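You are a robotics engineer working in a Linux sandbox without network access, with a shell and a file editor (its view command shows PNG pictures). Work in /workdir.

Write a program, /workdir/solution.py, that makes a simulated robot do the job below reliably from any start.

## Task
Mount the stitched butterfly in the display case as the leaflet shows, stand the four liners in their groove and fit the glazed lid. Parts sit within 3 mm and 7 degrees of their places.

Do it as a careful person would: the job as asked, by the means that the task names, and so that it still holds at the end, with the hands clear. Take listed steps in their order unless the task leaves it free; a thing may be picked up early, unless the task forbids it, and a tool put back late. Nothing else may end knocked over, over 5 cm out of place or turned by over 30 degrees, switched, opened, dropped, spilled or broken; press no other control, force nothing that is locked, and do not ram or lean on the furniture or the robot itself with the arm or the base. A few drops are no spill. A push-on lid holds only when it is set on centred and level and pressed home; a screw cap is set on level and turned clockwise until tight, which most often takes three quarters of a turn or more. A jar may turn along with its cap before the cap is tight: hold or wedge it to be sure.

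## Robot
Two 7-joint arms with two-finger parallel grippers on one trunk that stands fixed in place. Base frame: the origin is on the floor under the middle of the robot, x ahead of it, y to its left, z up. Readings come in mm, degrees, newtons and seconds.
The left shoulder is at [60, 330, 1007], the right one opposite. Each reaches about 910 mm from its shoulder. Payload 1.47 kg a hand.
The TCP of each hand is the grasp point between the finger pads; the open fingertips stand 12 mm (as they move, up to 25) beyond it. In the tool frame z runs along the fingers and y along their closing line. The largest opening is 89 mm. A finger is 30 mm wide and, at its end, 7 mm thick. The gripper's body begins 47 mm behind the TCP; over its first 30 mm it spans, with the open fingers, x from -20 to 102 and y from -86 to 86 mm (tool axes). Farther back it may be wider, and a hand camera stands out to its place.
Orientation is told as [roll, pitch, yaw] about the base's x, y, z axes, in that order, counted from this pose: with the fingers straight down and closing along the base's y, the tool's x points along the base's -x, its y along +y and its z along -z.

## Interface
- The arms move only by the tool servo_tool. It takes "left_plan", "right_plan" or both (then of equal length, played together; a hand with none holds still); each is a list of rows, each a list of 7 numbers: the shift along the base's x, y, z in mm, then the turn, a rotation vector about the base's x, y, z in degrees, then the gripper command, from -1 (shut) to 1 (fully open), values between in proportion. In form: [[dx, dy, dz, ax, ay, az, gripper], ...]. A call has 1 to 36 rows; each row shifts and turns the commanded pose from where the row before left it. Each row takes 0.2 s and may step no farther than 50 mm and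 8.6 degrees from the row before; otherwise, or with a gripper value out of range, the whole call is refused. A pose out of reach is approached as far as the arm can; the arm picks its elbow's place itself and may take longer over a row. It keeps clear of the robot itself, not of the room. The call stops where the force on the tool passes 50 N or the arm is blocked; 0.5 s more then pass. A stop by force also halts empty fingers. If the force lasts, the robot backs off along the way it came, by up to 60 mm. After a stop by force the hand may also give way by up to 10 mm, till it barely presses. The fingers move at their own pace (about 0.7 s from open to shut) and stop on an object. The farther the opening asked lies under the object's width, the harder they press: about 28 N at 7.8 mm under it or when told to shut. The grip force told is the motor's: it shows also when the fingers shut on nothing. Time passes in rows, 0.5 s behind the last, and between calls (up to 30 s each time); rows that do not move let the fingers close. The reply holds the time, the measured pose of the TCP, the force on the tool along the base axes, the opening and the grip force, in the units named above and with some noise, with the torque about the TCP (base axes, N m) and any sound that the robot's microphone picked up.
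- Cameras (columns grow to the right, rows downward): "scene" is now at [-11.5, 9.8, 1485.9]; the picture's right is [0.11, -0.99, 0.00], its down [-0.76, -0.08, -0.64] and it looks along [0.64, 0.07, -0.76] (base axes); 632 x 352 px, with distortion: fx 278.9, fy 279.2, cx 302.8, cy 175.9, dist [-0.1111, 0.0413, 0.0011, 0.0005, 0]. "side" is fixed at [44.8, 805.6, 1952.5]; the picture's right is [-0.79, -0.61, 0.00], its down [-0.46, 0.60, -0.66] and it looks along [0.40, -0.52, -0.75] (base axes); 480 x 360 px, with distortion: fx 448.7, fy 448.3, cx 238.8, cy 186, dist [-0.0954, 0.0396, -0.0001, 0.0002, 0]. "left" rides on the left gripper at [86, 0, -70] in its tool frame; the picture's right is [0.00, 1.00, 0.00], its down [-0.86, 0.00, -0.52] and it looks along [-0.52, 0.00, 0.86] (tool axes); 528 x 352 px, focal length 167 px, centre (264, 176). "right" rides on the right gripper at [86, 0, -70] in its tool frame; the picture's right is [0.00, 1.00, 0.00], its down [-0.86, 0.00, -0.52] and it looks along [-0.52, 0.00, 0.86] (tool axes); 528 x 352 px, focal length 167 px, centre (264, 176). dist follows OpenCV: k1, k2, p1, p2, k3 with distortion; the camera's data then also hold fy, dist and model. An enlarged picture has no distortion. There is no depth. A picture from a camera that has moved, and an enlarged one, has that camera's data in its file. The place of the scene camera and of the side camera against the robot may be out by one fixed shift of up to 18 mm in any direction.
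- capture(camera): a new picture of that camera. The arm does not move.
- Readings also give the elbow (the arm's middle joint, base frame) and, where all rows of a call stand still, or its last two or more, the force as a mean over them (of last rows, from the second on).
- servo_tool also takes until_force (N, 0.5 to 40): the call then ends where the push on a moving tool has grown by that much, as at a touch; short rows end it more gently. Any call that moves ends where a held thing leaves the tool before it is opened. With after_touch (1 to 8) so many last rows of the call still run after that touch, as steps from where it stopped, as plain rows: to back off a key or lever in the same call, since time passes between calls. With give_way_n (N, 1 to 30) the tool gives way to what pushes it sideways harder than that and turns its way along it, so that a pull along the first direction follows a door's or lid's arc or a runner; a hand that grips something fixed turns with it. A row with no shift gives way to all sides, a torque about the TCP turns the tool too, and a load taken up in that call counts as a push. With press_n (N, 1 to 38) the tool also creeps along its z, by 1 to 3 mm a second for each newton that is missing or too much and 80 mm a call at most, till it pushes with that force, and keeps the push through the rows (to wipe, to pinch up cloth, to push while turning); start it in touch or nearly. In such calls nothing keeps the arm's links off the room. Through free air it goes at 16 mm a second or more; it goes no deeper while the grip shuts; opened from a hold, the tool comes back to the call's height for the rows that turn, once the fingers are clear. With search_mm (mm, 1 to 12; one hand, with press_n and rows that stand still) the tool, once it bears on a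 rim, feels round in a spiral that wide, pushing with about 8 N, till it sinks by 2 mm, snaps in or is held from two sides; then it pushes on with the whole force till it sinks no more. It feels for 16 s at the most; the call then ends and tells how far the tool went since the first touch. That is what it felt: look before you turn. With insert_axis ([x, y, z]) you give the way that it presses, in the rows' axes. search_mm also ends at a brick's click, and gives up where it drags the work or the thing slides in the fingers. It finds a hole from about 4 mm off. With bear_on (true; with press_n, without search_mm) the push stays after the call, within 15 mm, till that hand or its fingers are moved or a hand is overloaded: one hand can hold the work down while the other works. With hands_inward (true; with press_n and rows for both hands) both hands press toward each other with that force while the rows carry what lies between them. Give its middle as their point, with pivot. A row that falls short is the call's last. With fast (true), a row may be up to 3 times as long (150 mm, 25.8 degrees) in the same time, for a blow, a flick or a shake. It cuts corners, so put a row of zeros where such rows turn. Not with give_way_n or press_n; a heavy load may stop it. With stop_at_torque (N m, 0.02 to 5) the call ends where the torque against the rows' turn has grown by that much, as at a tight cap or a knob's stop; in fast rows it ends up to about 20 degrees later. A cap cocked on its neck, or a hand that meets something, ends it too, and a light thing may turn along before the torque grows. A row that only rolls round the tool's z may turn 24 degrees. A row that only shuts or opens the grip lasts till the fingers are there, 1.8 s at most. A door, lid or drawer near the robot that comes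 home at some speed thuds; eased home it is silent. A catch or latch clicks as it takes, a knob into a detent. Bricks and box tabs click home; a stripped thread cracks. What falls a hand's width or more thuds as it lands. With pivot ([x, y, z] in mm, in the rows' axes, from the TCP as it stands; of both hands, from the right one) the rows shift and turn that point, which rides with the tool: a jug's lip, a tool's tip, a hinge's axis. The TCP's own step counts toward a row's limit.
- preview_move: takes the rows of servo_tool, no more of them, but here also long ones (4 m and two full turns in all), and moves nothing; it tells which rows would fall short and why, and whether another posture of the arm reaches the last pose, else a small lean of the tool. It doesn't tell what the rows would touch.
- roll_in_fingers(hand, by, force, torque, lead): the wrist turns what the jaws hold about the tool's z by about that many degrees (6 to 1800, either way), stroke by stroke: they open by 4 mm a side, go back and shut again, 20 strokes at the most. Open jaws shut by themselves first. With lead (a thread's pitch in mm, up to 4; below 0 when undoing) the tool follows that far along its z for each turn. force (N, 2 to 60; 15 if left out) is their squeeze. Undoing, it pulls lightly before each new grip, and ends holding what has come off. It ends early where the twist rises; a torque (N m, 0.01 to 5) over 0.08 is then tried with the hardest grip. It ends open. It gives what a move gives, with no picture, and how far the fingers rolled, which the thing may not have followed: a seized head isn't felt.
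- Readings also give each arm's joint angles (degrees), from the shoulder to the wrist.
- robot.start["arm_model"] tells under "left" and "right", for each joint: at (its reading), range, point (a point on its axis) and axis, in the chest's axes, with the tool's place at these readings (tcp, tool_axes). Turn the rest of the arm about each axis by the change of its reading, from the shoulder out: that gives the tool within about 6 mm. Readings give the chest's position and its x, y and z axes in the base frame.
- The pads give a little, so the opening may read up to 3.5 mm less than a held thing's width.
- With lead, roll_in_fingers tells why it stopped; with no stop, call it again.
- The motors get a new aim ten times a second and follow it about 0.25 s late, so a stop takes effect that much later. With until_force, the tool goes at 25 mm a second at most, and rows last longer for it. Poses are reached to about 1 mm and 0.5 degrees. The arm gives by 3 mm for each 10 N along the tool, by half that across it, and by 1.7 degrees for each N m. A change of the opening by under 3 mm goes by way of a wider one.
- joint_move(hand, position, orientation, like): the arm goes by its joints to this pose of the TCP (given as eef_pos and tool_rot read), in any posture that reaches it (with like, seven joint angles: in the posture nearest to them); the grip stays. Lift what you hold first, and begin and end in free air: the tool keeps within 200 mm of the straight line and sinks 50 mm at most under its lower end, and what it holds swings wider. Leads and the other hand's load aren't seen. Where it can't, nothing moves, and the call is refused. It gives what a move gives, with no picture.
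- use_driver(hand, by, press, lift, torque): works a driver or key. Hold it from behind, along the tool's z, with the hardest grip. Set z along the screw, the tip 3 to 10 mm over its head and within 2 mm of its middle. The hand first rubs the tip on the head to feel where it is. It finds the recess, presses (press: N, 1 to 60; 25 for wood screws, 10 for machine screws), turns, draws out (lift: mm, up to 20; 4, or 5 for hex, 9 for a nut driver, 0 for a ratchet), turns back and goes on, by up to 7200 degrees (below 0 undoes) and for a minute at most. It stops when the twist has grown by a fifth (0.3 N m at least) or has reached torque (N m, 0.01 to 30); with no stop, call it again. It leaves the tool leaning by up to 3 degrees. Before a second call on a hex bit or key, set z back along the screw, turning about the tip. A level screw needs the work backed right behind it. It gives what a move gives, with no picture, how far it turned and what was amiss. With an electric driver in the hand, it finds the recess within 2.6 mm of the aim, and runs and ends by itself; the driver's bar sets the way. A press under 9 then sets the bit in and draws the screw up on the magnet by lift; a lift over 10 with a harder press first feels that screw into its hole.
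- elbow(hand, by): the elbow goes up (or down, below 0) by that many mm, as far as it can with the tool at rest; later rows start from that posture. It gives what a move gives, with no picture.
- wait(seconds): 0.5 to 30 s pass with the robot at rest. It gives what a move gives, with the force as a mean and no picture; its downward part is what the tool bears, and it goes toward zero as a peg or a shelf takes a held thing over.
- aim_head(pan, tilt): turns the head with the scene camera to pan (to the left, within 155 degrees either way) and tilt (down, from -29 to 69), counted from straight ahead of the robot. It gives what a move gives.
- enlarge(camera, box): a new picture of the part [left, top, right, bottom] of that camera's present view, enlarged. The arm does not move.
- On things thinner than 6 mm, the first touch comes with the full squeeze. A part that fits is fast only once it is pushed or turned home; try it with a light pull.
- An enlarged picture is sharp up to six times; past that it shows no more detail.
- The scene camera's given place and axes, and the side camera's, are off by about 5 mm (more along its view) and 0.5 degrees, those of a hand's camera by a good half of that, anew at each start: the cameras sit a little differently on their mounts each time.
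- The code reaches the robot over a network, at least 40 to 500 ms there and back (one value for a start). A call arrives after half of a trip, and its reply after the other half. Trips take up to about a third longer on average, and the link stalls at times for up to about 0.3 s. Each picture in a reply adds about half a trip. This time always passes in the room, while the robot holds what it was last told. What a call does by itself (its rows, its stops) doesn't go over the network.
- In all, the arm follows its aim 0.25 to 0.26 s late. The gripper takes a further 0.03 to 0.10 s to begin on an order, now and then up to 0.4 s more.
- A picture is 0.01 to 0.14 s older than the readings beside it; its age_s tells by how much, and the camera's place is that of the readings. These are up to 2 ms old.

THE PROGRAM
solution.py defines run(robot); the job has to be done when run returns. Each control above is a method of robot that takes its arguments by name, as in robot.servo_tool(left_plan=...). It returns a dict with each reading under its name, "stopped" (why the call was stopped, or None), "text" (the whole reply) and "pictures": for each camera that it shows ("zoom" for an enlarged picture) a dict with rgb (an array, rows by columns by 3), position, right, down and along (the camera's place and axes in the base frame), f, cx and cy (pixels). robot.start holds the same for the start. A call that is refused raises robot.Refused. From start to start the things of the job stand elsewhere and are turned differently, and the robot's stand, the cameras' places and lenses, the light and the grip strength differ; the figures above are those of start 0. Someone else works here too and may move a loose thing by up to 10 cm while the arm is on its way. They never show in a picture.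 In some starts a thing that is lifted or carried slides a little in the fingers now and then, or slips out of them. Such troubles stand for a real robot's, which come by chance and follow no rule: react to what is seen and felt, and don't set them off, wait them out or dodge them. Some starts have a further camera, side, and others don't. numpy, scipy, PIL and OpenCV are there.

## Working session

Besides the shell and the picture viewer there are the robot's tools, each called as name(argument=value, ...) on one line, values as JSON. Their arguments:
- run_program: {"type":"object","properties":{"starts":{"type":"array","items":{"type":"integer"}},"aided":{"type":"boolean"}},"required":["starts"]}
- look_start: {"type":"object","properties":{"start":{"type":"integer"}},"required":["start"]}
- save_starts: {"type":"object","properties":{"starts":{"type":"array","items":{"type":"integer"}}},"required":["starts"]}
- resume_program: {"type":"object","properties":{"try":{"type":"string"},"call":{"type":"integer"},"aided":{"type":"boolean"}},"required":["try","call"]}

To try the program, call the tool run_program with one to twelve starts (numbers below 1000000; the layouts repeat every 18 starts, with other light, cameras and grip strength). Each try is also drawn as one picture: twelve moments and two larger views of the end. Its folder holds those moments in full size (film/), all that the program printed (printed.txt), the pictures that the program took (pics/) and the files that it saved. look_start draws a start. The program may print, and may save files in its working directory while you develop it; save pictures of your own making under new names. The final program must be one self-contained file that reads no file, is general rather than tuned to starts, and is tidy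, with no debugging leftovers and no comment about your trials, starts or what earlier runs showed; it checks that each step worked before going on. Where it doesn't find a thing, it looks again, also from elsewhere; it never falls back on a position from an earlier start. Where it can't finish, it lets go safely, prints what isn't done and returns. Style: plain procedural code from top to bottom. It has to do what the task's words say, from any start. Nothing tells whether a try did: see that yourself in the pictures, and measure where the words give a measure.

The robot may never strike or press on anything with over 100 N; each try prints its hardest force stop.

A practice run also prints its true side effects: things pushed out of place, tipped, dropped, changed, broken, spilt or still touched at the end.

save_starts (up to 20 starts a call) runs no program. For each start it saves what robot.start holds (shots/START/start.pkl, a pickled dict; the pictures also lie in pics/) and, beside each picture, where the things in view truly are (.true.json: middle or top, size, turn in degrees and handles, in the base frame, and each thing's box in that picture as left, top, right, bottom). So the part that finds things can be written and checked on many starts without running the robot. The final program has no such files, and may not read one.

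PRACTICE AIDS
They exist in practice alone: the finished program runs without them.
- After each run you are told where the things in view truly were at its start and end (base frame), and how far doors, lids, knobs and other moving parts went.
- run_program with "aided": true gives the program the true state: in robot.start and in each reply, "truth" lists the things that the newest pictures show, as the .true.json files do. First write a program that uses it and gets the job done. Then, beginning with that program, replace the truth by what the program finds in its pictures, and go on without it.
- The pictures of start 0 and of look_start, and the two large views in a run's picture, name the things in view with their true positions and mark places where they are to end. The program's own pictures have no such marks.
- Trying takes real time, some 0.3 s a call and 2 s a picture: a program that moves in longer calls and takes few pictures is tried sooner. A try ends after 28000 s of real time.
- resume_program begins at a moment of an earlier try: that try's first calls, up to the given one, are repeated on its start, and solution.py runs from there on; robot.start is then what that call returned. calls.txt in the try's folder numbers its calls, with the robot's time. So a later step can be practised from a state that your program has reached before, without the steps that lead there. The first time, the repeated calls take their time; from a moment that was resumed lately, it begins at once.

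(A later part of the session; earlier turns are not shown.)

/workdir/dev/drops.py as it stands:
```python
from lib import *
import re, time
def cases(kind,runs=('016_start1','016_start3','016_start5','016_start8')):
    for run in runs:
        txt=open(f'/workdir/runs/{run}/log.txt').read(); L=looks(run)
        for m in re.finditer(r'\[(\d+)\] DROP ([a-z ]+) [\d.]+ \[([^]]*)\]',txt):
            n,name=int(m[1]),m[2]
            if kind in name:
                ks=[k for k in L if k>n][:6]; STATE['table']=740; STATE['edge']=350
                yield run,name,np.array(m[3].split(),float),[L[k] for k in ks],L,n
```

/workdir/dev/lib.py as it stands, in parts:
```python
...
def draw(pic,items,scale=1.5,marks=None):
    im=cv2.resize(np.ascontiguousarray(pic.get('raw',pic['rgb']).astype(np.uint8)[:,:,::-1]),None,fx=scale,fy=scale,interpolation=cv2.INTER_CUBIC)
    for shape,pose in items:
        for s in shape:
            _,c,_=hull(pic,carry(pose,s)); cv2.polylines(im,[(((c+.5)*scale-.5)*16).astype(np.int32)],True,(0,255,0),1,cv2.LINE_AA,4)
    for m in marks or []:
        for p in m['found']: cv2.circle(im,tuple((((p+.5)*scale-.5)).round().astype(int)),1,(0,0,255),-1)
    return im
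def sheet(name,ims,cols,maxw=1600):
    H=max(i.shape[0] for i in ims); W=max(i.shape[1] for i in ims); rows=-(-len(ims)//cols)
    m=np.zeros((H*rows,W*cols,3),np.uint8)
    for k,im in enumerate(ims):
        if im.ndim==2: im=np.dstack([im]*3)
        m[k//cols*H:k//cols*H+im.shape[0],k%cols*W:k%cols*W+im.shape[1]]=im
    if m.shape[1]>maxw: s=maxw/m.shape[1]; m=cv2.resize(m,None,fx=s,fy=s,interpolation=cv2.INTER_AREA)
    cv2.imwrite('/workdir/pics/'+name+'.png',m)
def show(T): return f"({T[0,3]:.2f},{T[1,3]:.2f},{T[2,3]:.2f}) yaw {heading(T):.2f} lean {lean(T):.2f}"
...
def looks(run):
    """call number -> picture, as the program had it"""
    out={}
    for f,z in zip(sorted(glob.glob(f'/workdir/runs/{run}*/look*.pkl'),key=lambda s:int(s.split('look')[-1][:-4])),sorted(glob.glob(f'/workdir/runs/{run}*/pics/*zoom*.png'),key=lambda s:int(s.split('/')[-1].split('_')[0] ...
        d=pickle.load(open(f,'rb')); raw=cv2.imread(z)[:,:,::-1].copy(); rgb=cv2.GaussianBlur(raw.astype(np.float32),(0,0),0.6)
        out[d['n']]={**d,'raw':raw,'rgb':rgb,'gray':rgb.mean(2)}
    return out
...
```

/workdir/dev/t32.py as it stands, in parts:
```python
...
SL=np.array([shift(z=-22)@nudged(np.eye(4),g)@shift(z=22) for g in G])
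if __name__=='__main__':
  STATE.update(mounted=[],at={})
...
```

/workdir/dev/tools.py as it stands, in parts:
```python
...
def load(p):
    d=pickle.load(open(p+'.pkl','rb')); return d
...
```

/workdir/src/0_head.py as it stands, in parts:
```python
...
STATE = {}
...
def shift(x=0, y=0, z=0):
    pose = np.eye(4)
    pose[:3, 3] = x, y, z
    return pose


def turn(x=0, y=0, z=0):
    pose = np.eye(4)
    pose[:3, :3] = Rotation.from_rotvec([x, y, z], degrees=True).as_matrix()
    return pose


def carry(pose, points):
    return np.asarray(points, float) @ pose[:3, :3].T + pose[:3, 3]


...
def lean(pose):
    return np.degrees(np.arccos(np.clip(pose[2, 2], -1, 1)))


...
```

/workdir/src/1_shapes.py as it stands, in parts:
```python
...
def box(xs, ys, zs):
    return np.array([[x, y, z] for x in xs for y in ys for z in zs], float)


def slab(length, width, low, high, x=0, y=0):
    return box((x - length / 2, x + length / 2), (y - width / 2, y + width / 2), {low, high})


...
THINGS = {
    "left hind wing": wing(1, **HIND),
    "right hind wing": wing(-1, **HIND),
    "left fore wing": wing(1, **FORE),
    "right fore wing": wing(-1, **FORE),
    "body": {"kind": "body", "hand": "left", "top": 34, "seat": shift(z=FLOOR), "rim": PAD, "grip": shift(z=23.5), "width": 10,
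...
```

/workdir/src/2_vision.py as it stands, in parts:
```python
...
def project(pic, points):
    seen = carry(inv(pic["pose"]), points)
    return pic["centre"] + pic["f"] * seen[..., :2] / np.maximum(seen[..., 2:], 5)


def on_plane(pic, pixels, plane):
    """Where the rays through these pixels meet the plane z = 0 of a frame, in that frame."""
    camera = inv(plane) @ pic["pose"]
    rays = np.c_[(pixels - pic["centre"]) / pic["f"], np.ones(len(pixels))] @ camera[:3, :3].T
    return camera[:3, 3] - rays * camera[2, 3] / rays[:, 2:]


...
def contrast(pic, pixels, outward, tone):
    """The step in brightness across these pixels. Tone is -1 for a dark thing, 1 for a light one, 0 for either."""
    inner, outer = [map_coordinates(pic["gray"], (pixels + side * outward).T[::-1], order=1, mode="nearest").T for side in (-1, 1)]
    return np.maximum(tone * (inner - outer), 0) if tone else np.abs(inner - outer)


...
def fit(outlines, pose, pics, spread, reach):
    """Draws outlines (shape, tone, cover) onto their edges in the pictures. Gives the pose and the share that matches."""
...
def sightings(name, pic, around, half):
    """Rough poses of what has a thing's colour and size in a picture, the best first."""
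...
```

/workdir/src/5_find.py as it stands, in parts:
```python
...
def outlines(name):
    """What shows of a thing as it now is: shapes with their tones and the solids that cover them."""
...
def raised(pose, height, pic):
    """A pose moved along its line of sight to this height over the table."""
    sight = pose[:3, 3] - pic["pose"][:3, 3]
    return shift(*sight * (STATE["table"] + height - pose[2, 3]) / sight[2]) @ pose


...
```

View /workdir/pics/a.png

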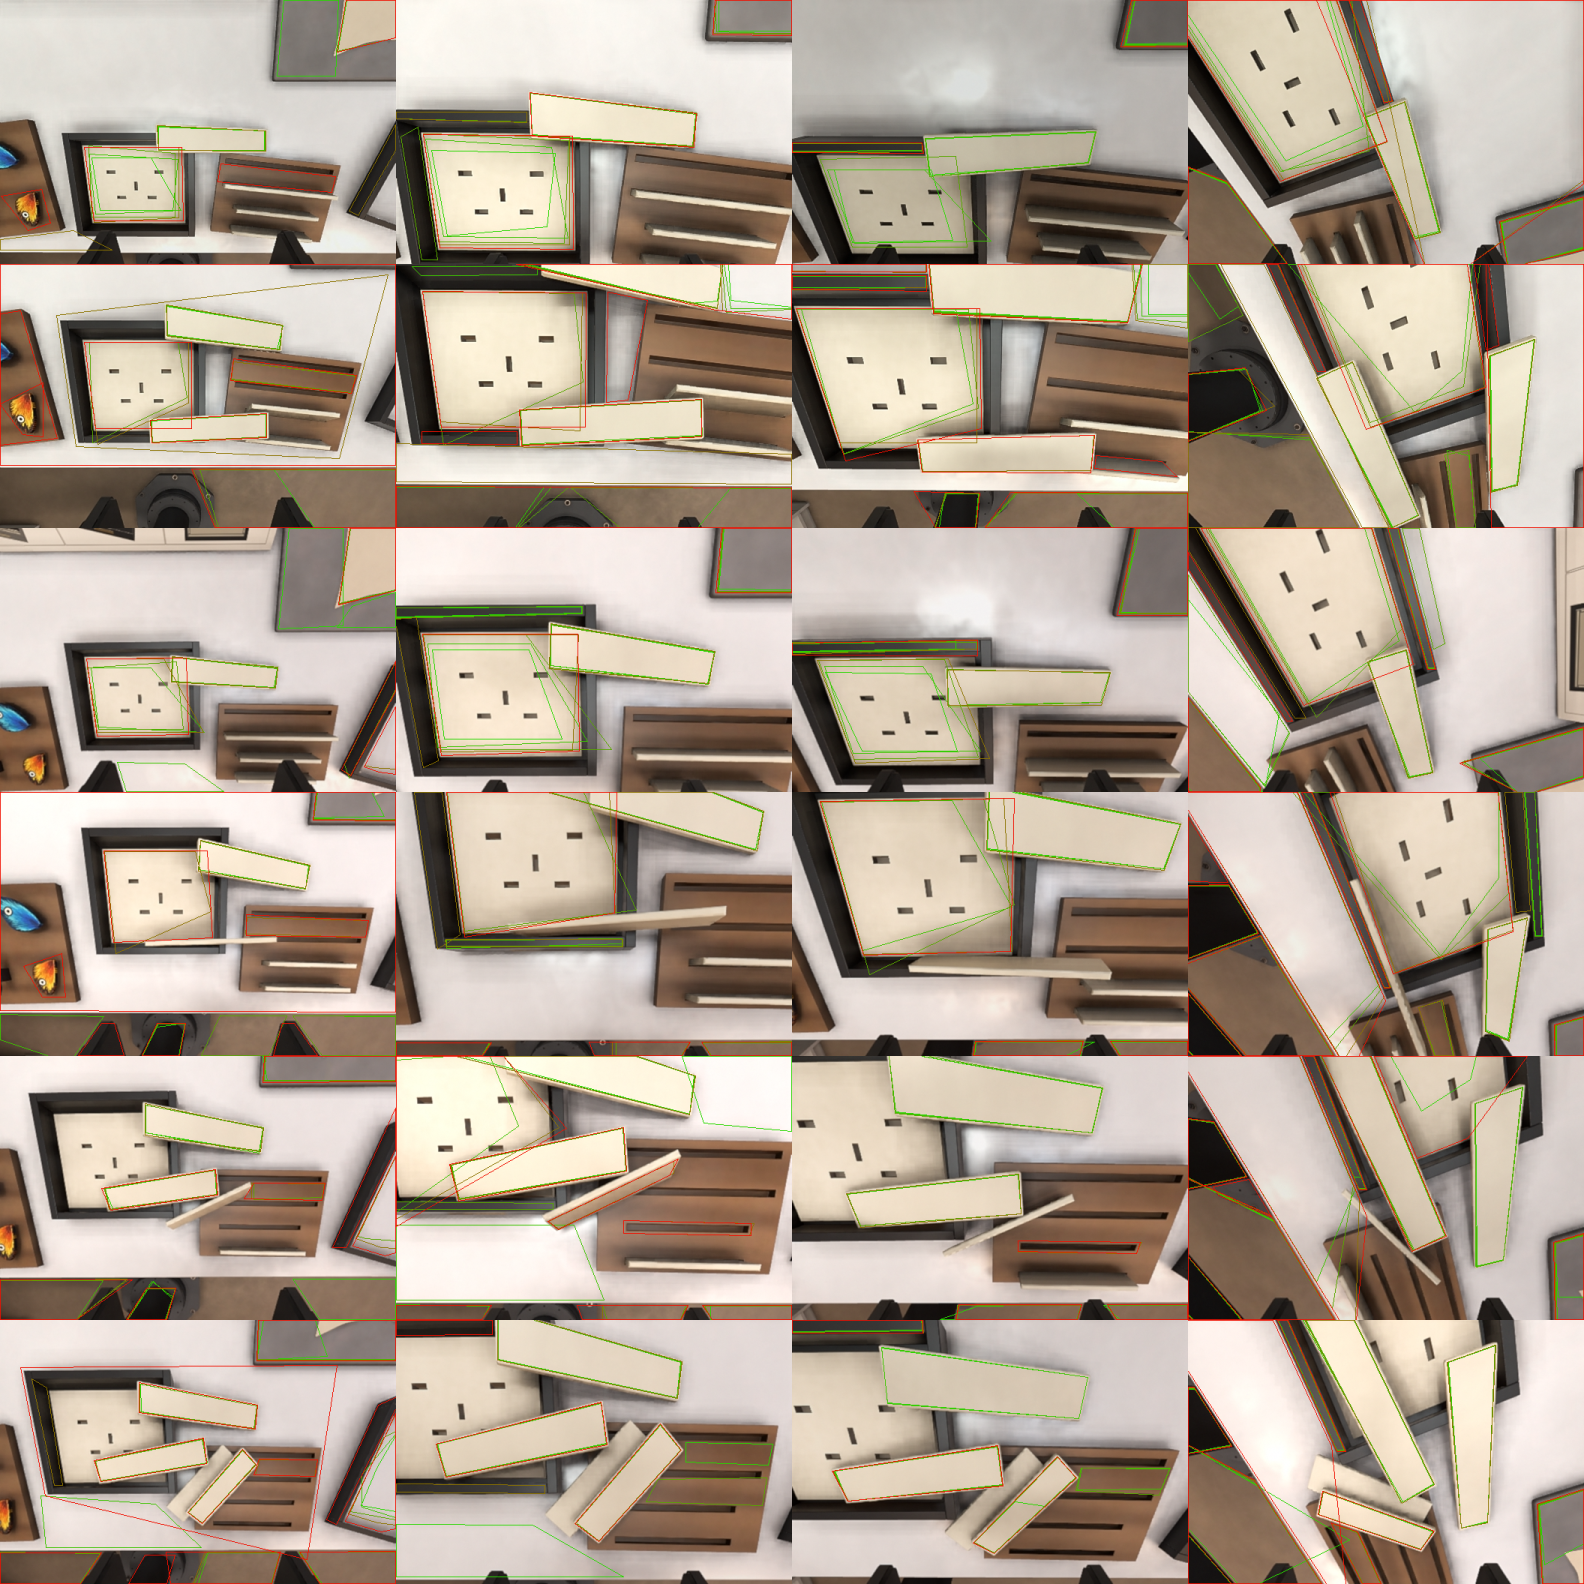

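```bash
cd /workdir/dev; cat > t1.py <<'E'
from drops import *
import itertools
def rays(pic, pixels):
    return np.concatenate([(pixels - pic["centre"]) / pic["f"], np.ones_like(pixels[..., :1])], -1) @ pic["pose"][:3, :3].T

def straight_edges(first, second):
    """The ends of long straight edges just over the table that two pictures may have in common."""
    lines = [cv2.createLineSegmentDetector(quant=1).detect(np.uint8(pic["gray"]))[0].reshape(-1, 2, 2) for pic in (first, second)]
    ones, twos = [rays(pic, ends[norm(ends[:, 0] - ends[:, 1], axis=1) > 55]) for pic, ends in zip((first, second), lines)]
    eyes = first["pose"][:3, 3], second["pose"][:3, 3]
    for one, two in itertools.product(ones, twos):
        planes = np.cross(*one), np.cross(*two)
        a = eyes[0] + one * ((eyes[1] - eyes[0]) @ planes[1] / (one @ planes[1]))[:, None]
        b = eyes[1] + two * ((eyes[0] - eyes[1]) @ planes[0] / (two @ planes[0]))[:, None]
        both = np.vstack([a, b])
        if (np.abs(both[:, 2] - STATE["table"] - 40) < 45).all():
            along = (a[1] - a[0]) / norm(a[1] - a[0])
            span = both[np.argsort(both @ along)[[0, -1]]]
            if norm(span[1] - span[0]) < min(175, norm(a[1] - a[0]) + norm(b[1] - b[0]) - 20):
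                yield span

def edge_share(name, poses, pics):
    """A quick measure of how well a liner's edges would lie on edges in the pictures, for many poses."""
    half = THINGS[name]["length"] / 2
    lines = np.array([np.linspace([-0.9 * half, y, z], [0.9 * half, y, z], 9) for y in (-3, 3) for z in (0.5, 36.5)]
                     + [np.linspace([x, y, 4], [x, y, 33], 9) for x in (-half, half) for y in (-3, 3)])
    points = np.einsum("nij,lkj->nlki", poses[:, :3, :3], lines) + poses[:, None, None, :3, 3]
    total = 0
    for pic in pics:
        pixels = project(pic, points)
        along = pixels[:, :, -1:] - pixels[:, :, :1]
        across = along[..., ::-1] * [1, -1] / norm(along, axis=-1, keepdims=True)
        steps = np.minimum(contrast(pic, pixels, 2 * across, 0), 14).mean(2)
        spots = (pixels.mean(2)[:, :4] * across[:, :1, 0]).sum(-1)
        rows = np.arange(len(poses))
        total += steps[rows, spots.argmin(1)] + steps[rows, spots.argmax(1)] + 0.5 * (steps[:, 4:6].max(1) + steps[:, 6:].max(1))
    return total / len(pics) / 42

def liner_guesses(name, pics):
    length = THINGS[name]["length"]
    out = []
    for pair in itertools.combinations(pics, 2):
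        for ends in straight_edges(*pair):
            along = ends[1] - ends[0]
            spare = max(0, length - norm(along)) / 2
            frame = shift(*ends.mean(0)) @ turn(z=np.degrees(np.arctan2(along[1], along[0]))) @ turn(y=-np.degrees(np.arcsin(along[2] / norm(along))))
            if norm(along) < length + 5:
                rolled = np.array([frame @ turn(x=roll) @ shift(0, y, -36.5) for roll in range(0, 360, 10) for y in (-3, 3)])
                poses = np.array([shift(*frame[:3, 0] * slide) @ rolled for slide in np.linspace(-spare, spare, int(spare) + 1)]).reshape(-1, 4, 4)
                shares = edge_share(name, poses, pics)
                out.append((shares.max(), poses[shares.argmax()]))
    return sorted(out, key=lambda o: -o[0])
if __name__=='__main__':
  ims=[]
  for run,name,spot,P,L,n in list(cases('liner')):
    t=time.time()
    pics=[{**p,'gray':p['rgb'][...,2]} for p in P[3:]]
    G=liner_guesses(name,pics); keep=[]
    for s,T in G:
        c=carry(T,[0,0,18.5])
        if all(norm(c-carry(K,[0,0,18.5]))>6 for _,K in keep): keep.append((s,T))
        if len(keep)>7: break
    R=[(*fit(outlines(name),T,pics,[5]*6,4),s) for s,T in keep]; R.sort(key=lambda r:-r[1])
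    print(run,name,len(G),round(time.time()-t,1))
    for T,sh,s in R[:5]: print('   ',carry(T,[0,0,18.5]).round(1),round(lean(T)),round(sh,2),round(s,2))
    ims.append(draw(P[3],[(THINGS[name]['shape'],r[0]) for r in R if r[1]>0.6],1))
  sheet('a',ims,3)
E
python3 t1.py
```

```text
016_start3 far liner 137 60.3
    [ 613.7 -280.6  769.1] 160 0.72 0.84
    [ 647.5 -177.7  766.4] 84 0.7 0.94
    [ 616.1 -256.3  768.9] 20 0.62 0.86
    [ 616.6 -277.6  756.7] 5 0.62 0.87
    [ 612.7 -305.8  731. ] 13 0.58 0.92
016_start3 near liner 158 72.8
    [ 518.3 -150.7  779.4] 105 0.84 0.93
    [ 590.4 -266.5  751.2] 81 0.74 0.8
    [ 560.4 -261.3  765.3] 32 0.73 0.8
    [ 573.5 -270.3  730.3] 10 0.58 0.84
    [ 574.  -268.8  734.8] 9 0.57 0.85
016_start5 far liner 158 43.4
    [ 509.3 -323.4  735.5] 1 0.81 0.9
    [ 519.4 -306.9  799. ] 2 0.69 0.87
    [ 514.  -314.8  736.7] 17 0.68 0.92
    [ 518.  -322.5  736.7] 3 0.66 0.96
    [ 568.  -238.4  764.7] 87 0.65 0.93
016_start5 near liner 158 75.2
    [ 469.5 -172.5  787.4] 11 0.79 0.93
    [ 518.9 -311.5  748.3] 29 0.67 0.91
    [ 522.6 -315.2  741.5] 19 0.65 0.94
    [ 394.3 -345.6  749.7] 15 0.62 0.9
    [ 517.1 -308.9  755.8] 162 0.56 0.91
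016_start5 left liner 86 20.1
    [ 466.9 -239.   772.5] 15 0.84 0.88
    [ 466.9 -239.   772.5] 15 0.84 0.87
    [ 492.4 -189.9  776.2] 83 0.8 0.84
    [ 515.  -345.3  737.4] 23 0.6 0.86
    [ 467.  -246.6  759.8] 13 0.58 0.88
016_start5 right liner 136 35.4
    [ 458.5 -267.5  762.8] 71 0.89 1.0
    [ 458.5 -267.5  762.8] 71 0.89 0.89
    [ 518.8 -344.3  748.1] 21 0.64 0.93
    [ 393.7 -320.7  740.6] 30 0.58 0.89
    [ 515.9 -326.3  761.5] 10 0.56 0.89
016_start8 far liner 180 77.1
    [ 593.8 -165.7  777.4] 13 0.94 0.96
    [ 593.8 -165.7  777.4] 13 0.94 0.93
    [ 591.1 -173.6  755.7] 14 0.69 0.9
    [ 562.1 -212.2  742.1] 20 0.59 0.94
    [ 567.3 -213.2  754.9] 1 0.55 0.93
016_start8 near liner 160 63.0
    [ 593.9 -165.6  777.3] 13 0.91 0.92
    [ 524.7 -153.4  785. ] 8 0.86 0.98
    [ 572.1 -217.1  739. ] 21 0.67 0.94
    [ 563.8 -220.6  738.5] 19 0.66 0.9
    [ 519.6 -146.   764.9] 11 0.64 0.89
016_start8 left liner 85 26.9
    [551.6 -41.4 770.1] 100 0.79 0.94
    [ 573.1 -170.5  778.1] 2 0.64 0.89
    [ 569.4 -188.8  749.7] 15 0.63 0.91
    [ 569.4 -140.9  787.6] 20 0.62 0.84
    [ 575.9 -187.6  765.1] 7 0.53 0.9
016_start8 right liner 111 32.4
    [ 481.  -198.7  773.5] 180 0.86 0.93
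    [ 481.  -198.7  773.5] 0 0.85 0.96
    [ 447.8 -213.6  767.1] 19 0.68 0.9
    [ 446.8 -223.6  742.7] 22 0.68 0.97
    [ 446.8 -223.6  742.7] 22 0.68 0.89
```

```bash
cd /workdir/dev; cat > t1.py <<'E'
from drops import *
import itertools
def rays(pic, pixels):
    return np.concatenate([(pixels - pic["centre"]) / pic["f"], np.ones_like(pixels[..., :1])], -1) @ pic["pose"][:3, :3].T

def sample(values, pixels):
    return map_coordinates(values, pixels.T[::-1], order=1).T

def straight_edges(first, second):
    """The ends of long straight edges just over the table that two pictures may have in common."""
    lines = [cv2.createLineSegmentDetector(quant=1).detect(np.uint8(pic["gray"]))[0].reshape(-1, 2, 2) for pic in (first, second)]
    ones, twos = [rays(pic, ends[norm(ends[:, 0] - ends[:, 1], axis=1) > 55]) for pic, ends in zip((first, second), lines)]
    start, base = first["pose"][:3, 3], second["pose"][:3, 3] - first["pose"][:3, 3]
    for one, two in itertools.product(ones, twos):
        here = start + one * (base @ np.cross(*two) / (one @ np.cross(*two)))[:, None]
        there = start + base - two * (base @ np.cross(*one) / (two @ np.cross(*one)))[:, None]
        ends = np.vstack([here, there])
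        ends = ends[np.argsort(ends @ (here[1] - here[0]))]
        if np.abs(ends[:, 2] - STATE["table"] - 38).max() < 42 and norm(ends[3] - ends[0]) < norm(here[1] - here[0]) + norm(there[1] - there[0]) - 20:
            yield ends[[0, 3]]

def likeness(name, poses, pic):
    """How much a picture looks like a liner at each of these poses: edges along its outline, plain and pale within."""
    half = THINGS[name]["length"] / 2
    lines = np.array([np.linspace([-0.9 * half, y, z], [0.9 * half, y, z], 9) for y, z in ((-3, 1), (3, 1), (-3, 36), (3, 36), (0, 9), (0, 18), (0, 28))]
                     + [np.linspace([x, y, 4], [x, y, 33], 9) for x in (-half, half) for y in (-3, 3)])
    pixels = project(pic, np.einsum("nij,lkj->nlki", poses[:, :3, :3], lines) + poses[:, None, None, :3, 3])
    along = pixels[:, :, -1:] - pixels[:, :, :1]
    across = along[..., ::-1] * [1, -1] / norm(along, axis=-1, keepdims=True)
    steps = np.minimum(contrast(pic, pixels, 2 * across, 0) / 14, 1).mean(2)
    sides = np.take_along_axis(steps, np.argsort((pixels[:, :4, 4] * across[:, :1, 0]).sum(2))[:, [0, 3]], 1)
    return (sides.sum(1) + (steps[:, 7:9].max(1) + steps[:, 9:].max(1)) / 2) / 3 * sample(pic["pale"], pixels[:, 4:7]).mean((1, 2))

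def liner_guesses(name, pics):
    out = []
    for pair in itertools.combinations(pics, 2):
        for first, last in straight_edges(*pair):
            x, y, z = last - first
            spare = (THINGS[name]["length"] - norm(last - first)) / 2
            if spare < -3: continue
            edge = shift(*(first + last) / 2) @ turn(z=np.degrees(np.arctan2(y, x))) @ turn(y=-np.degrees(np.arctan2(z, np.hypot(x, y))))
            poses = np.concatenate([edge @ shift(slide) @ ROLLS for slide in (-spare, 0, spare)])
            poses = poses[(poses @ [0, 0, 18.5, 1])[:, 2] > STATE["table"]]
            if len(poses):
                shares = np.mean([likeness(name, poses, pic) for pic in pics], 0)
                out.append((shares.max(), poses[shares.argmax()]))
    return sorted(out, key=lambda o: -o[0])
ROLLS=np.array([turn(x=roll) @ shift(0, y, -36) for roll in range(0, 360, 10) for y in (-3, 3)])
def prep(p):
    white=np.median(p["rgb"][p["gray"] >= np.percentile(p["gray"], 65)],0)
    r,g,b=np.moveaxis(p['rgb']/white,2,0); w=(r-b)/(r+b+.05)
    return {**p,'gray':p['rgb'][...,2],'pale':np.clip(np.minimum((g-0.33)/0.1,(0.27-abs(w))/0.05),0,1)}
if __name__=='__main__':
  ims=[];ms=[]
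  for run,name,spot,P,L,n in list(cases('liner')):
    t=time.time()
    pics=[prep(p) for p in P[3:]]
    G=liner_guesses(name,pics); keep=[]
    for s,T in G:
        c=carry(T,[0,0,18.5])
        if all(norm(c-carry(K,[0,0,18.5]))>6 for _,K in keep): keep.append((s,T))
        if len(keep)>3: break
    print(run,name,len(G),round(time.time()-t,1))
    for s,T in keep:
        if T[2,2]<0: T=T@shift(z=37)@turn(x=180)
        l=THINGS[name]['length']
        face=[box((-l/2,l/2),[3*np.sign(T[2,1])],(1,36))] if lean(T)>50 else [THINGS[name]['strip']]
        A,sa=fit([(face,0,[])]+outlines(name),T,pics,[5]*6,2.5); B,sb=fit([(face,0,[])],T,pics,[5]*6,2.5)
        print('   ',round(s,2),carry(A,[0,0,18.5]).round(1),round(lean(T)),'|',round(lean(A)),round(sa,2),'|',round(lean(B)),round(sb,2),carry(B,[0,0,18.5]).round(1), np.mean([likeness(name,A[None],p) for p in pics]).round(2))
    ms.append(np.uint8(255*pics[0]['pale']))
  sheet('a',ms,4)
E
python3 t1.py
```

```text
016_start3 far liner 132 10.3
    0.95 [ 647.5 -177.8  766.9] 80 | 84 0.67 | 85 0.7 [ 647.3 -177.9  767.6] 0.9
    0.78 [ 646.9 -177.8  767.8] 80 | 84 0.66 | 92 0.63 [ 647.3 -177.2  768.3] 0.92
    0.66 [ 583.5 -163.7  762.7] 70 | 64 0.36 | 64 0.38 [ 584.2 -163.8  762.3] 0.57
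    0.65 [ 677.  -178.1  742.4] 25 | 24 0.35 | 16 0.37 [ 672.7 -178.1  740.8] 0.69
016_start3 near liner 154 12.1
    0.95 [ 518.5 -150.6  779.6] 70 | 77 0.72 | 76 0.6 [ 518.7 -150.6  779.8] 0.92
    0.71 [ 518.5 -150.6  779.6] 80 | 77 0.73 | 77 0.47 [ 520.5 -151.   783.3] 0.92
    0.68 [ 495.5 -144.3  789.9] 11 | 7 0.37 | 29 0.4 [ 489.  -144.3  791.6] 0.64
    0.67 [ 519.5 -151.   782.9] 80 | 78 0.5 | 90 0.33 [ 521.5 -151.1  790.2] 0.89
016_start5 far liner 146 12.2
    0.94 [ 568.1 -238.1  765.1] 90 | 91 0.64 | 91 0.59 [ 568.2 -238.   765.5] 0.93
    0.67 [ 543.1 -264.7  782.1] 26 | 26 0.38 | 29 0.42 [ 545.7 -262.1  785.5] 0.67
    0.64 [ 484.7 -103.5  749.1] 80 | 88 0.51 | 88 0.55 [ 484.5 -103.8  749. ] 0.62
    0.63 [ 552.  -224.3  742. ] 12 | 12 0.29 | 15 0.28 [ 547.6 -225.4  740.7] 0.56
016_start5 near liner 144 11.8
    0.93 [ 469.5 -172.2  787.7] 11 | 11 0.88 | 11 0.97 [ 469.8 -172.   787.8] 0.92
    0.83 [ 470.5 -177.5  778.4] 9 | 12 0.51 | 11 0.59 [ 472.3 -177.5  778.4] 0.77
    0.8 [ 469.  -159.4  785.1] 11 | 11 0.74 | 11 0.83 [ 469.3 -159.4  785.3] 0.84
    0.79 [ 469.5 -172.2  787.7] 10 | 11 0.88 | 11 0.97 [ 469.8 -172.   787.8] 0.92
016_start5 left liner 83 6.6
    0.89 [ 466.8 -239.2  772.5] 20 | 15 0.88 | 14 0.88 [ 467.2 -239.3  772.3] 0.97
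    0.87 [ 466.3 -240.9  768.3] 12 | 16 0.73 | 15 0.72 [ 466.6 -241.3  766.8] 0.94
    0.85 [ 469.6 -237.6  783. ] 20 | 16 0.53 | 30 0.56 [ 464.9 -237.4  785.3] 0.83
    0.84 [ 492.3 -190.1  775.7] 80 | 89 0.62 | 96 0.61 [ 491.7 -190.1  776.4] 0.84
016_start5 right liner 129 9.5
    1.0 [ 458.5 -267.3  763.1] 70 | 71 0.76 | 81 0.89 [ 458.9 -266.1  761.8] 0.99
    0.88 [ 461.7 -263.9  764.5] 80 | 81 0.62 | 77 0.62 [ 462.3 -263.4  765.6] 0.87
    0.84 [ 500.7 -182.4  775.8] 80 | 83 0.65 | 96 0.59 [ 500.1 -182.7  775.6] 0.84
    0.84 [ 457.2 -263.3  768.1] 70 | 70 0.56 | 78 0.59 [ 458.6 -262.5  767.8] 0.9
016_start8 far liner 170 10.0
    0.94 [ 593.8 -165.7  777.4] 14 | 13 0.9 | 21 0.91 [ 598.8 -166.2  778.7] 0.94
    0.93 [ 580.2 -196.1  754.3] 22 | 26 0.51 | 51 0.56 [ 574.  -197.4  760.7] 0.93
    0.88 [ 591.1 -173.5  755.6] 14 | 14 0.64 | 20 0.58 [ 595.1 -173.3  757.1] 0.86
    0.88 [ 591.5 -165.4  767.7] 16 | 15 0.44 | 14 0.49 [ 590.  -162.7  768. ] 0.85
016_start8 near liner 152 7.5
    0.98 [ 524.7 -153.6  785.2] 8 | 8 0.89 | 9 0.94 [ 526.  -153.6  785.4] 0.97
    0.92 [ 593.9 -165.7  777.6] 12 | 13 0.94 | 14 0.91 [ 592.2 -165.8  777.3] 0.91
    0.9 [ 593.6 -162.8  767.7] 13 | 13 0.52 | 14 0.44 [ 594.8 -161.9  767.8] 0.89
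    0.86 [ 573.1 -213.9  763.7] 10 | 9 0.51 | 42 0.65 [ 583.8 -213.5  755.6] 0.82
016_start8 left liner 84 5.0
    0.94 [551.9 -41.4 770.5] 90 | 98 0.73 | 98 0.64 [552.  -41.4 770.7] 0.93
    0.68 [ 579.7 -174.3  761.7] 10 | 14 0.35 | 15 0.59 [ 578.9 -163.8  764.7] 0.62
    0.64 [575.4 -22.9 749.7] 21 | 14 0.31 | 14 0.29 [577.3 -26.1 747.2] 0.62
    0.64 [ 580.5 -185.8  738.7] 20 | 22 0.5 | 53 0.72 [ 587.  -185.6  744.5] 0.62
016_start8 right liner 105 7.9
    0.96 [ 480.8 -198.8  773.1] 0 | 0 0.9 | 8 0.97 [ 483.2 -198.   773.4] 0.97
    0.85 [ 584.8 -178.2  741.7] 41 | 40 0.41 | 62 0.64 [ 588.7 -179.5  747.4] 0.89
    0.84 [ 583.8 -173.6  746.8] 40 | 37 0.44 | 56 0.49 [ 587.7 -172.5  746.9] 0.88
    0.83 [ 483.1 -198.2  785.8] 10 | 6 0.47 | 9 0.62 [ 487.5 -196.5  785.7] 0.83
```

```bash
cd /workdir/dev; grep -A0 "< feel\|> press_home\|< is_seated" ../runs/015_start45/log.txt | cut -c1-110; cat > t2.py <<'E'
from t1 import *
ims=[]
for run,name,spot,P,L,n in list(cases('liner'))[:3:2]:
    pics=[prep(p) for p in P[3:]]
    s,T=liner_guesses(name,pics)[0]
    T,sh=fit(outlines(name),T,pics,[5]*6,2.5)
    for p in pics:
        im=draw(p,[(THINGS[name]['shape'],T)],3); raw=draw(p,[],3)
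        c=(project(p,carry(T,[70,0,18.5]))*3).astype(int); x,y=np.clip(c-130,0,[1584-260,1056-260])
        ims+= [raw[y:y+260,x:x+260],im[y:y+260,x:x+260]]
sheet('a',ims,6)
E
python3 t2.py; python3 - <<'E'
import json
d=json.load(open('/workdir/shots/1/pics/000_scene.true.json')) if __import__('os').path.exists('/workdir/shots/1/pics/000_scene.true.json') else None
for t in (d if isinstance(d,list) else d.get('things',d)): print({k:v for k,v in t.items() if k!='box'})
E
```

```text
[9]   < feel 2.49 
--
[89]  < is_seated True [ 0.04  0.05  0.35  0.01 -0.05 -0.06]
--
[110]  < is_seated True [-0.2  -0.15  0.55  0.05 -0.12 -0.37]
--
[136]  < is_seated True [-0.14 -0.18  0.31 -0.07 -0.05  0.17]
--
[158]  < is_seated True [ 0.2   0.08  0.96 -0.01 -0.12  0.02]
--
[184]  > press_home body left
--
[186]   < feel 0.30 
--
[189]  < is_seated True [-0.1  -0.92  0.   -0.02  1.21  0.02]
--
[217]  > press_home far liner right
--
[219]   < feel 0.50 
--
[222]  < is_seated True [-0.08  0.25  0.    0.    0.   -0.15]
--
[245]  > press_home near liner right
--
[247]   < feel 0.40 
--
[250]  < is_seated True [ 0.   -1.14  0.    0.    0.   -0.45]
--
[272]  > press_home left liner right
--
[274]   < feel 0.40 
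--
[277]  < is_seated True [1.64 0.11 0.   0.   0.   0.22]
--
[297]  > press_home right liner right
--
[299]   < feel 0.30 
--
[302]  < is_seated False [-4.02 -0.09  0.    0.    0.    0.13]
--
[318]  > press_home lid right
--
[320]   < feel 0.30 
--
[322]   < feel 0.30 
--
[324]   < feel 0.10 
--
[326]   < feel 0.10 
--
[330]  < is_seated True [ 0.89  0.79 -1.32  0.73 -0.25  0.57]
{'name': 'display case', 'centre': [737.0, -51.0, 756.0], 'size': [190.0, 160.0, 32.0], 'yaw': -89.0, 'tilt': 0, 'foot_top_z': [740.0, 772.0]}
{'name': 'hind wing', 'centre': [540.0, 151.0, 755.0], 'size': [38.0, 57.0, 19.0], 'yaw': -94.0, 'tilt': 0, 'foot_top_z': [746.0, 765.0]}
{'name': 'fore wing', 'centre': [633.0, 160.0, 759.0], 'size': [60.0, 48.0, 26.0], 'yaw': -94.0, 'tilt': 0, 'foot_top_z': [746.0, 772.0]}
{'name': 'hind wing', 'centre': [548.0, 283.0, 755.0], 'size': [38.0, 57.0, 19.0], 'yaw': -94.0, 'tilt': 0, 'foot_top_z': [746.0, 765.0]}
{'name': 'fore wing', 'centre': [639.0, 262.0, 759.0], 'size': [60.0, 48.0, 26.0], 'yaw': -94.0, 'tilt': 0, 'foot_top_z': [746.0, 772.0]}
{'name': 'butterfly body', 'centre': [547.0, 217.0, 763.0], 'size': [10.0, 54.0, 34.0], 'yaw': -94.0, 'tilt': 0, 'foot_top_z': [746.0, 780.0]}
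{'name': 'long liner', 'centre': [613.0, -69.0, 763.0], 'size': [169.0, 6.0, 37.0], 'yaw': -90.0, 'tilt': 0, 'foot_top_z': [745.0, 782.0]}
{'name': 'long liner', 'centre': [577.0, -69.0, 763.0], 'size': [169.0, 6.0, 37.0], 'yaw': -90.0, 'tilt': 0, 'foot_top_z': [745.0, 782.0]}
{'name': 'short liner', 'centre': [541.0, -69.0, 763.0], 'size': [126.0, 6.0, 37.0], 'yaw': -90.0, 'tilt': 0, 'foot_top_z': [745.0, 782.0]}
{'name': 'short liner', 'centre': [505.0, -69.0, 763.0], 'size': [126.0, 6.0, 37.0], 'yaw': -90.0, 'tilt': 0, 'foot_top_z': [745.0, 782.0]}
{'name': 'glazed lid', 'centre': [617.0, -308.0, 754.0], 'size': [190.0, 160.0, 28.0], 'yaw': 100.0, 'tilt': 0, 'foot_top_z': [740.0, 768.0]}
{'name': 'wing board', 'centre': [590.0, 214.0, 747.0], 'size': [200.0, 180.0, 14.0], 'yaw': -94.0, 'tilt': 0, 'foot_top_z': [740.0, 754.0]}
{'name': 'liner block', 'centre': [559.0, -69.0, 747.0], 'size': [190.0, 132.0, 14.0], 'yaw': -90.0, 'tilt': 0, 'foot_top_z': [740.0, 754.0]}
```

View /workdir/pics/a.png

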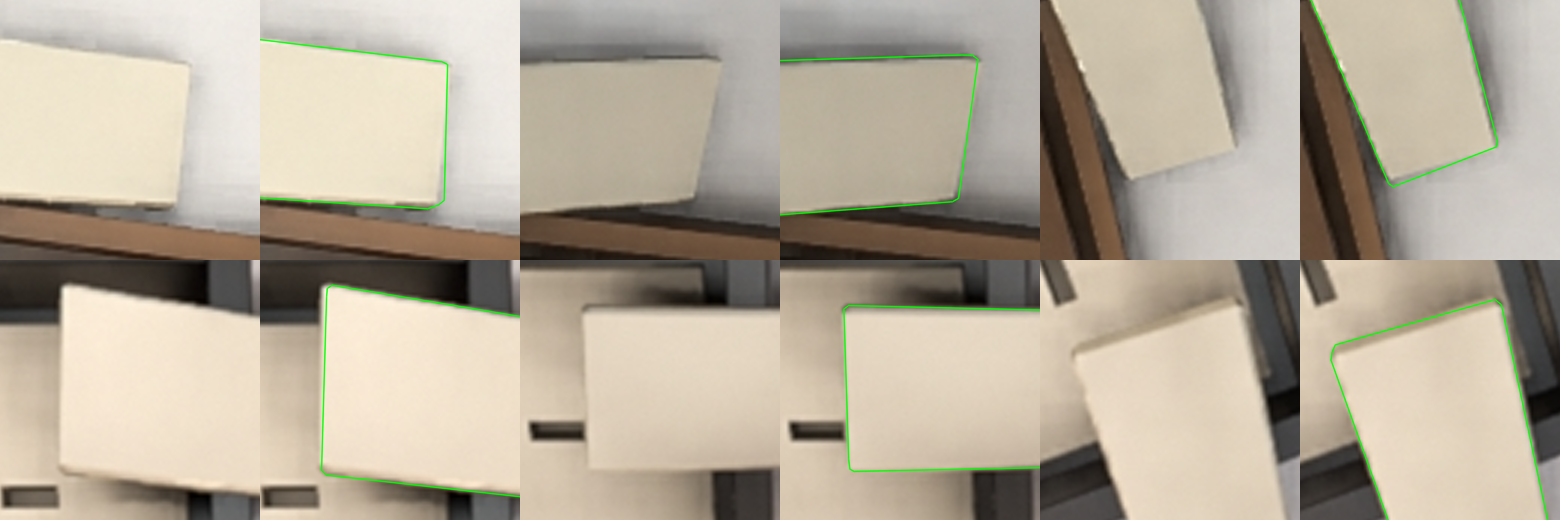

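```bash
cd /workdir/dev; cat > t2.py <<'E'
from t1 import *
truth=[90,80,91,11,15,77,13,8,97,0]
if not os.path.exists('/tmp/g.pkl'): pickle.dump([liner_guesses(name,[prep(p) for p in P[3:]])[0][1] for run,name,spot,P,L,n in cases('liner')],open('/tmp/g.pkl','wb'))
G=pickle.load(open('/tmp/g.pkl','rb'))
for (run,name,spot,P,L,n),T,tr in zip(cases('liner'),G,truth):
    if T[2,2]<0: T=T@shift(z=37)@turn(x=180)
    l=THINGS[name]['length']; out=''
    for k in (0,0.7,1.5):
        pics=[{**p,'gray':(1+k)*p['rgb'][...,2]-k*p['rgb'][...,0]} for p in P[3:]]
        shape=[slab(l,6,0.3,36.7)]
        face=[box((-l/2,l/2),[3*np.sign(T[2,1])],(0.3,36.7))] if lean(T)>50 else [THINGS[name]['strip']]
        for o in ([(shape,0,[])],[(shape,0,[]),(face,0,[])]):
            A,sa=fit(o,T,pics,[5]*6,2.5); A,sa=fit(o,A,pics,[5]*6,1.5)
            out+=f" {90-abs(90-lean(A))-(90-abs(90-tr)):5.1f} {carry(A,[0,0,18.5])[2]:.1f} {sa:.2f} |"
    print(tr,out)
E
python3 t2.py
```

```text
90   -6.5 766.8 0.84 |  -1.1 765.7 0.81 |  -4.0 766.7 0.84 |  -0.8 766.1 0.80 |  -1.2 767.3 0.71 |  -0.1 766.7 0.74 |
80   -5.6 779.0 0.82 |  -5.1 779.0 0.75 |  -3.3 779.3 0.79 |  -3.1 779.3 0.71 |  -2.2 779.6 0.76 |  -2.6 779.4 0.72 |
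91   -3.3 764.8 0.69 |  -0.3 764.5 0.74 |  -0.8 764.3 0.72 |  -0.7 764.1 0.81 |  -0.5 767.0 0.70 |  -0.5 764.5 0.70 |
11   -0.1 787.0 0.79 |  -0.3 787.6 0.87 |  -0.2 787.0 0.80 |  -0.3 787.6 0.88 |  -0.2 787.0 0.77 |  -0.4 787.6 0.87 |
15    0.3 771.7 0.80 |   0.2 772.2 0.85 |   0.4 771.6 0.86 |   0.4 772.2 0.87 |   0.4 771.6 0.88 |   0.4 772.1 0.88 |
77   -8.9 763.3 0.86 |  -9.0 763.9 0.72 |  -8.9 763.3 0.90 |  -9.0 764.0 0.74 |  -8.9 763.4 0.89 |  -9.1 764.3 0.74 |
13    0.2 777.0 0.93 |   0.1 777.2 0.88 |   0.2 777.2 0.91 |   0.2 777.5 0.86 |   0.2 777.2 0.88 |   0.2 777.6 0.85 |
8    0.2 784.7 0.85 |   0.3 785.0 0.87 |   0.2 784.7 0.86 |   0.3 785.0 0.90 |   0.2 784.7 0.85 |   0.3 785.0 0.90 |
97   -1.3 770.4 0.84 |  -2.1 769.8 0.86 |  -1.0 770.5 0.84 |  -1.1 770.4 0.85 |  -0.9 770.4 0.87 |  -1.0 770.4 0.87 |
0    0.9 773.7 0.77 |   0.2 773.0 0.90 |   0.9 773.6 0.78 |   0.3 773.0 0.90 |   0.8 773.1 0.80 |   0.3 772.9 0.88 |
```

```bash
cd /workdir/dev; cat > t3.py <<'E'
from drops import *
C=[(run,P[2],P[3:]) for run,name,spot,P,L,n in cases('body')]
L=looks('015_start43'); C.append(('43',L[182],[L[184],L[186]]))
if __name__=='__main__':
  ims=[]
  for run,wide,pics in C:
    STATE['table']=740
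    t=time.time()
    spot=on_plane(pics[0],np.array([[264.,176]]),shift(z=760))[0]
    S=sightings('body',wide,spot,120); print(run,[show(s) for s in S])
    guess=min(S,key=lambda s:norm(s[:2,3]-spot[:2]))
    pics=[{**p,'gray':p['rgb'][...,0]} for p in pics]
    axis = guess @ shift(z=30)
    options = [fit(outlines("body"), raised(axis, height, wide) @ turn(z=angle) @ turn(y=roll) @ shift(0, 2.5, -28.2), pics,[5] * 6, 10)
               for angle in (90, -90) for height, roll in ((32, 0), (5, 90), (5, -90), (19, 90), (19, -90))]
    options.sort(key=lambda o:-o[1]); print([(show(T),round(s,2)) for T,s in options[:3]],time.time()-t)
    T=options[0][0]
    for p in pics[:2]:
        im=draw(p,[(THINGS['body']['shape'],T)],1.6); raw=draw(p,[],1.6)
        c=(project(p,carry(T,[0,0,18.5]))*1.6).astype(int); x,y=np.clip(c-190,0,[844-380,563-380])
        ims+= [raw[y:y+380,x:x+380],im[y:y+380,x:x+380]]
  sheet('a',ims,4)
E
python3 t3.py
```

```text
016_start3 ['(556.64,49.18,740.00) yaw -180.00 lean 0.00', '(510.64,-38.82,740.00) yaw -90.00 lean 0.00', '(508.64,9.18,740.00) yaw -90.00 lean 0.00', '(450.64,75.18,740.00) yaw -45.00 lean 0.00']
[('(557.98,52.75,738.00) yaw -88.63 lean 7.16', np.float64(0.75)), ('(557.34,68.25,744.29) yaw -88.77 lean 41.93', np.float64(0.72)), ('(557.12,65.85,788.43) yaw -85.24 lean 144.26', np.float64(0.6))] 4.425118684768677
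016_start5 ['(499.28,-54.22,740.00) yaw -180.00 lean 0.00', '(599.28,-40.22,740.00) yaw -90.00 lean 0.00', '(465.28,-138.22,740.00) yaw -85.00 lean 0.00', '(599.28,-96.22,740.00) yaw -85.00 lean 0.00']
[('(498.06,-26.22,758.44) yaw -88.35 lean 88.90', np.float64(0.77)), ('(498.07,-26.22,758.42) yaw -88.33 lean 88.84', np.float64(0.77)), ('(498.23,-26.42,758.09) yaw 88.39 lean 87.35', np.float64(0.59))] 3.5438804626464844
016_start8 ['(537.78,161.09,740.00) yaw -180.00 lean 0.00']
[('(539.76,186.22,749.18) yaw -89.76 lean 96.67', np.float64(0.79)), ('(539.76,186.22,749.18) yaw -89.76 lean 96.68', np.float64(0.79)), ('(538.50,155.73,720.28) yaw -90.27 lean 5.05', np.float64(0.66))] 3.657989501953125
43 ['(476.35,168.03,740.00) yaw -150.00 lean 0.00']
[('(463.35,189.46,759.74) yaw -61.21 lean 92.35', np.float64(0.62)), ('(463.36,189.47,759.75) yaw -61.19 lean 92.27', np.float64(0.6)), ('(477.21,166.38,734.87) yaw 117.08 lean 18.05', np.float64(0.56))] 2.564971923828125
```

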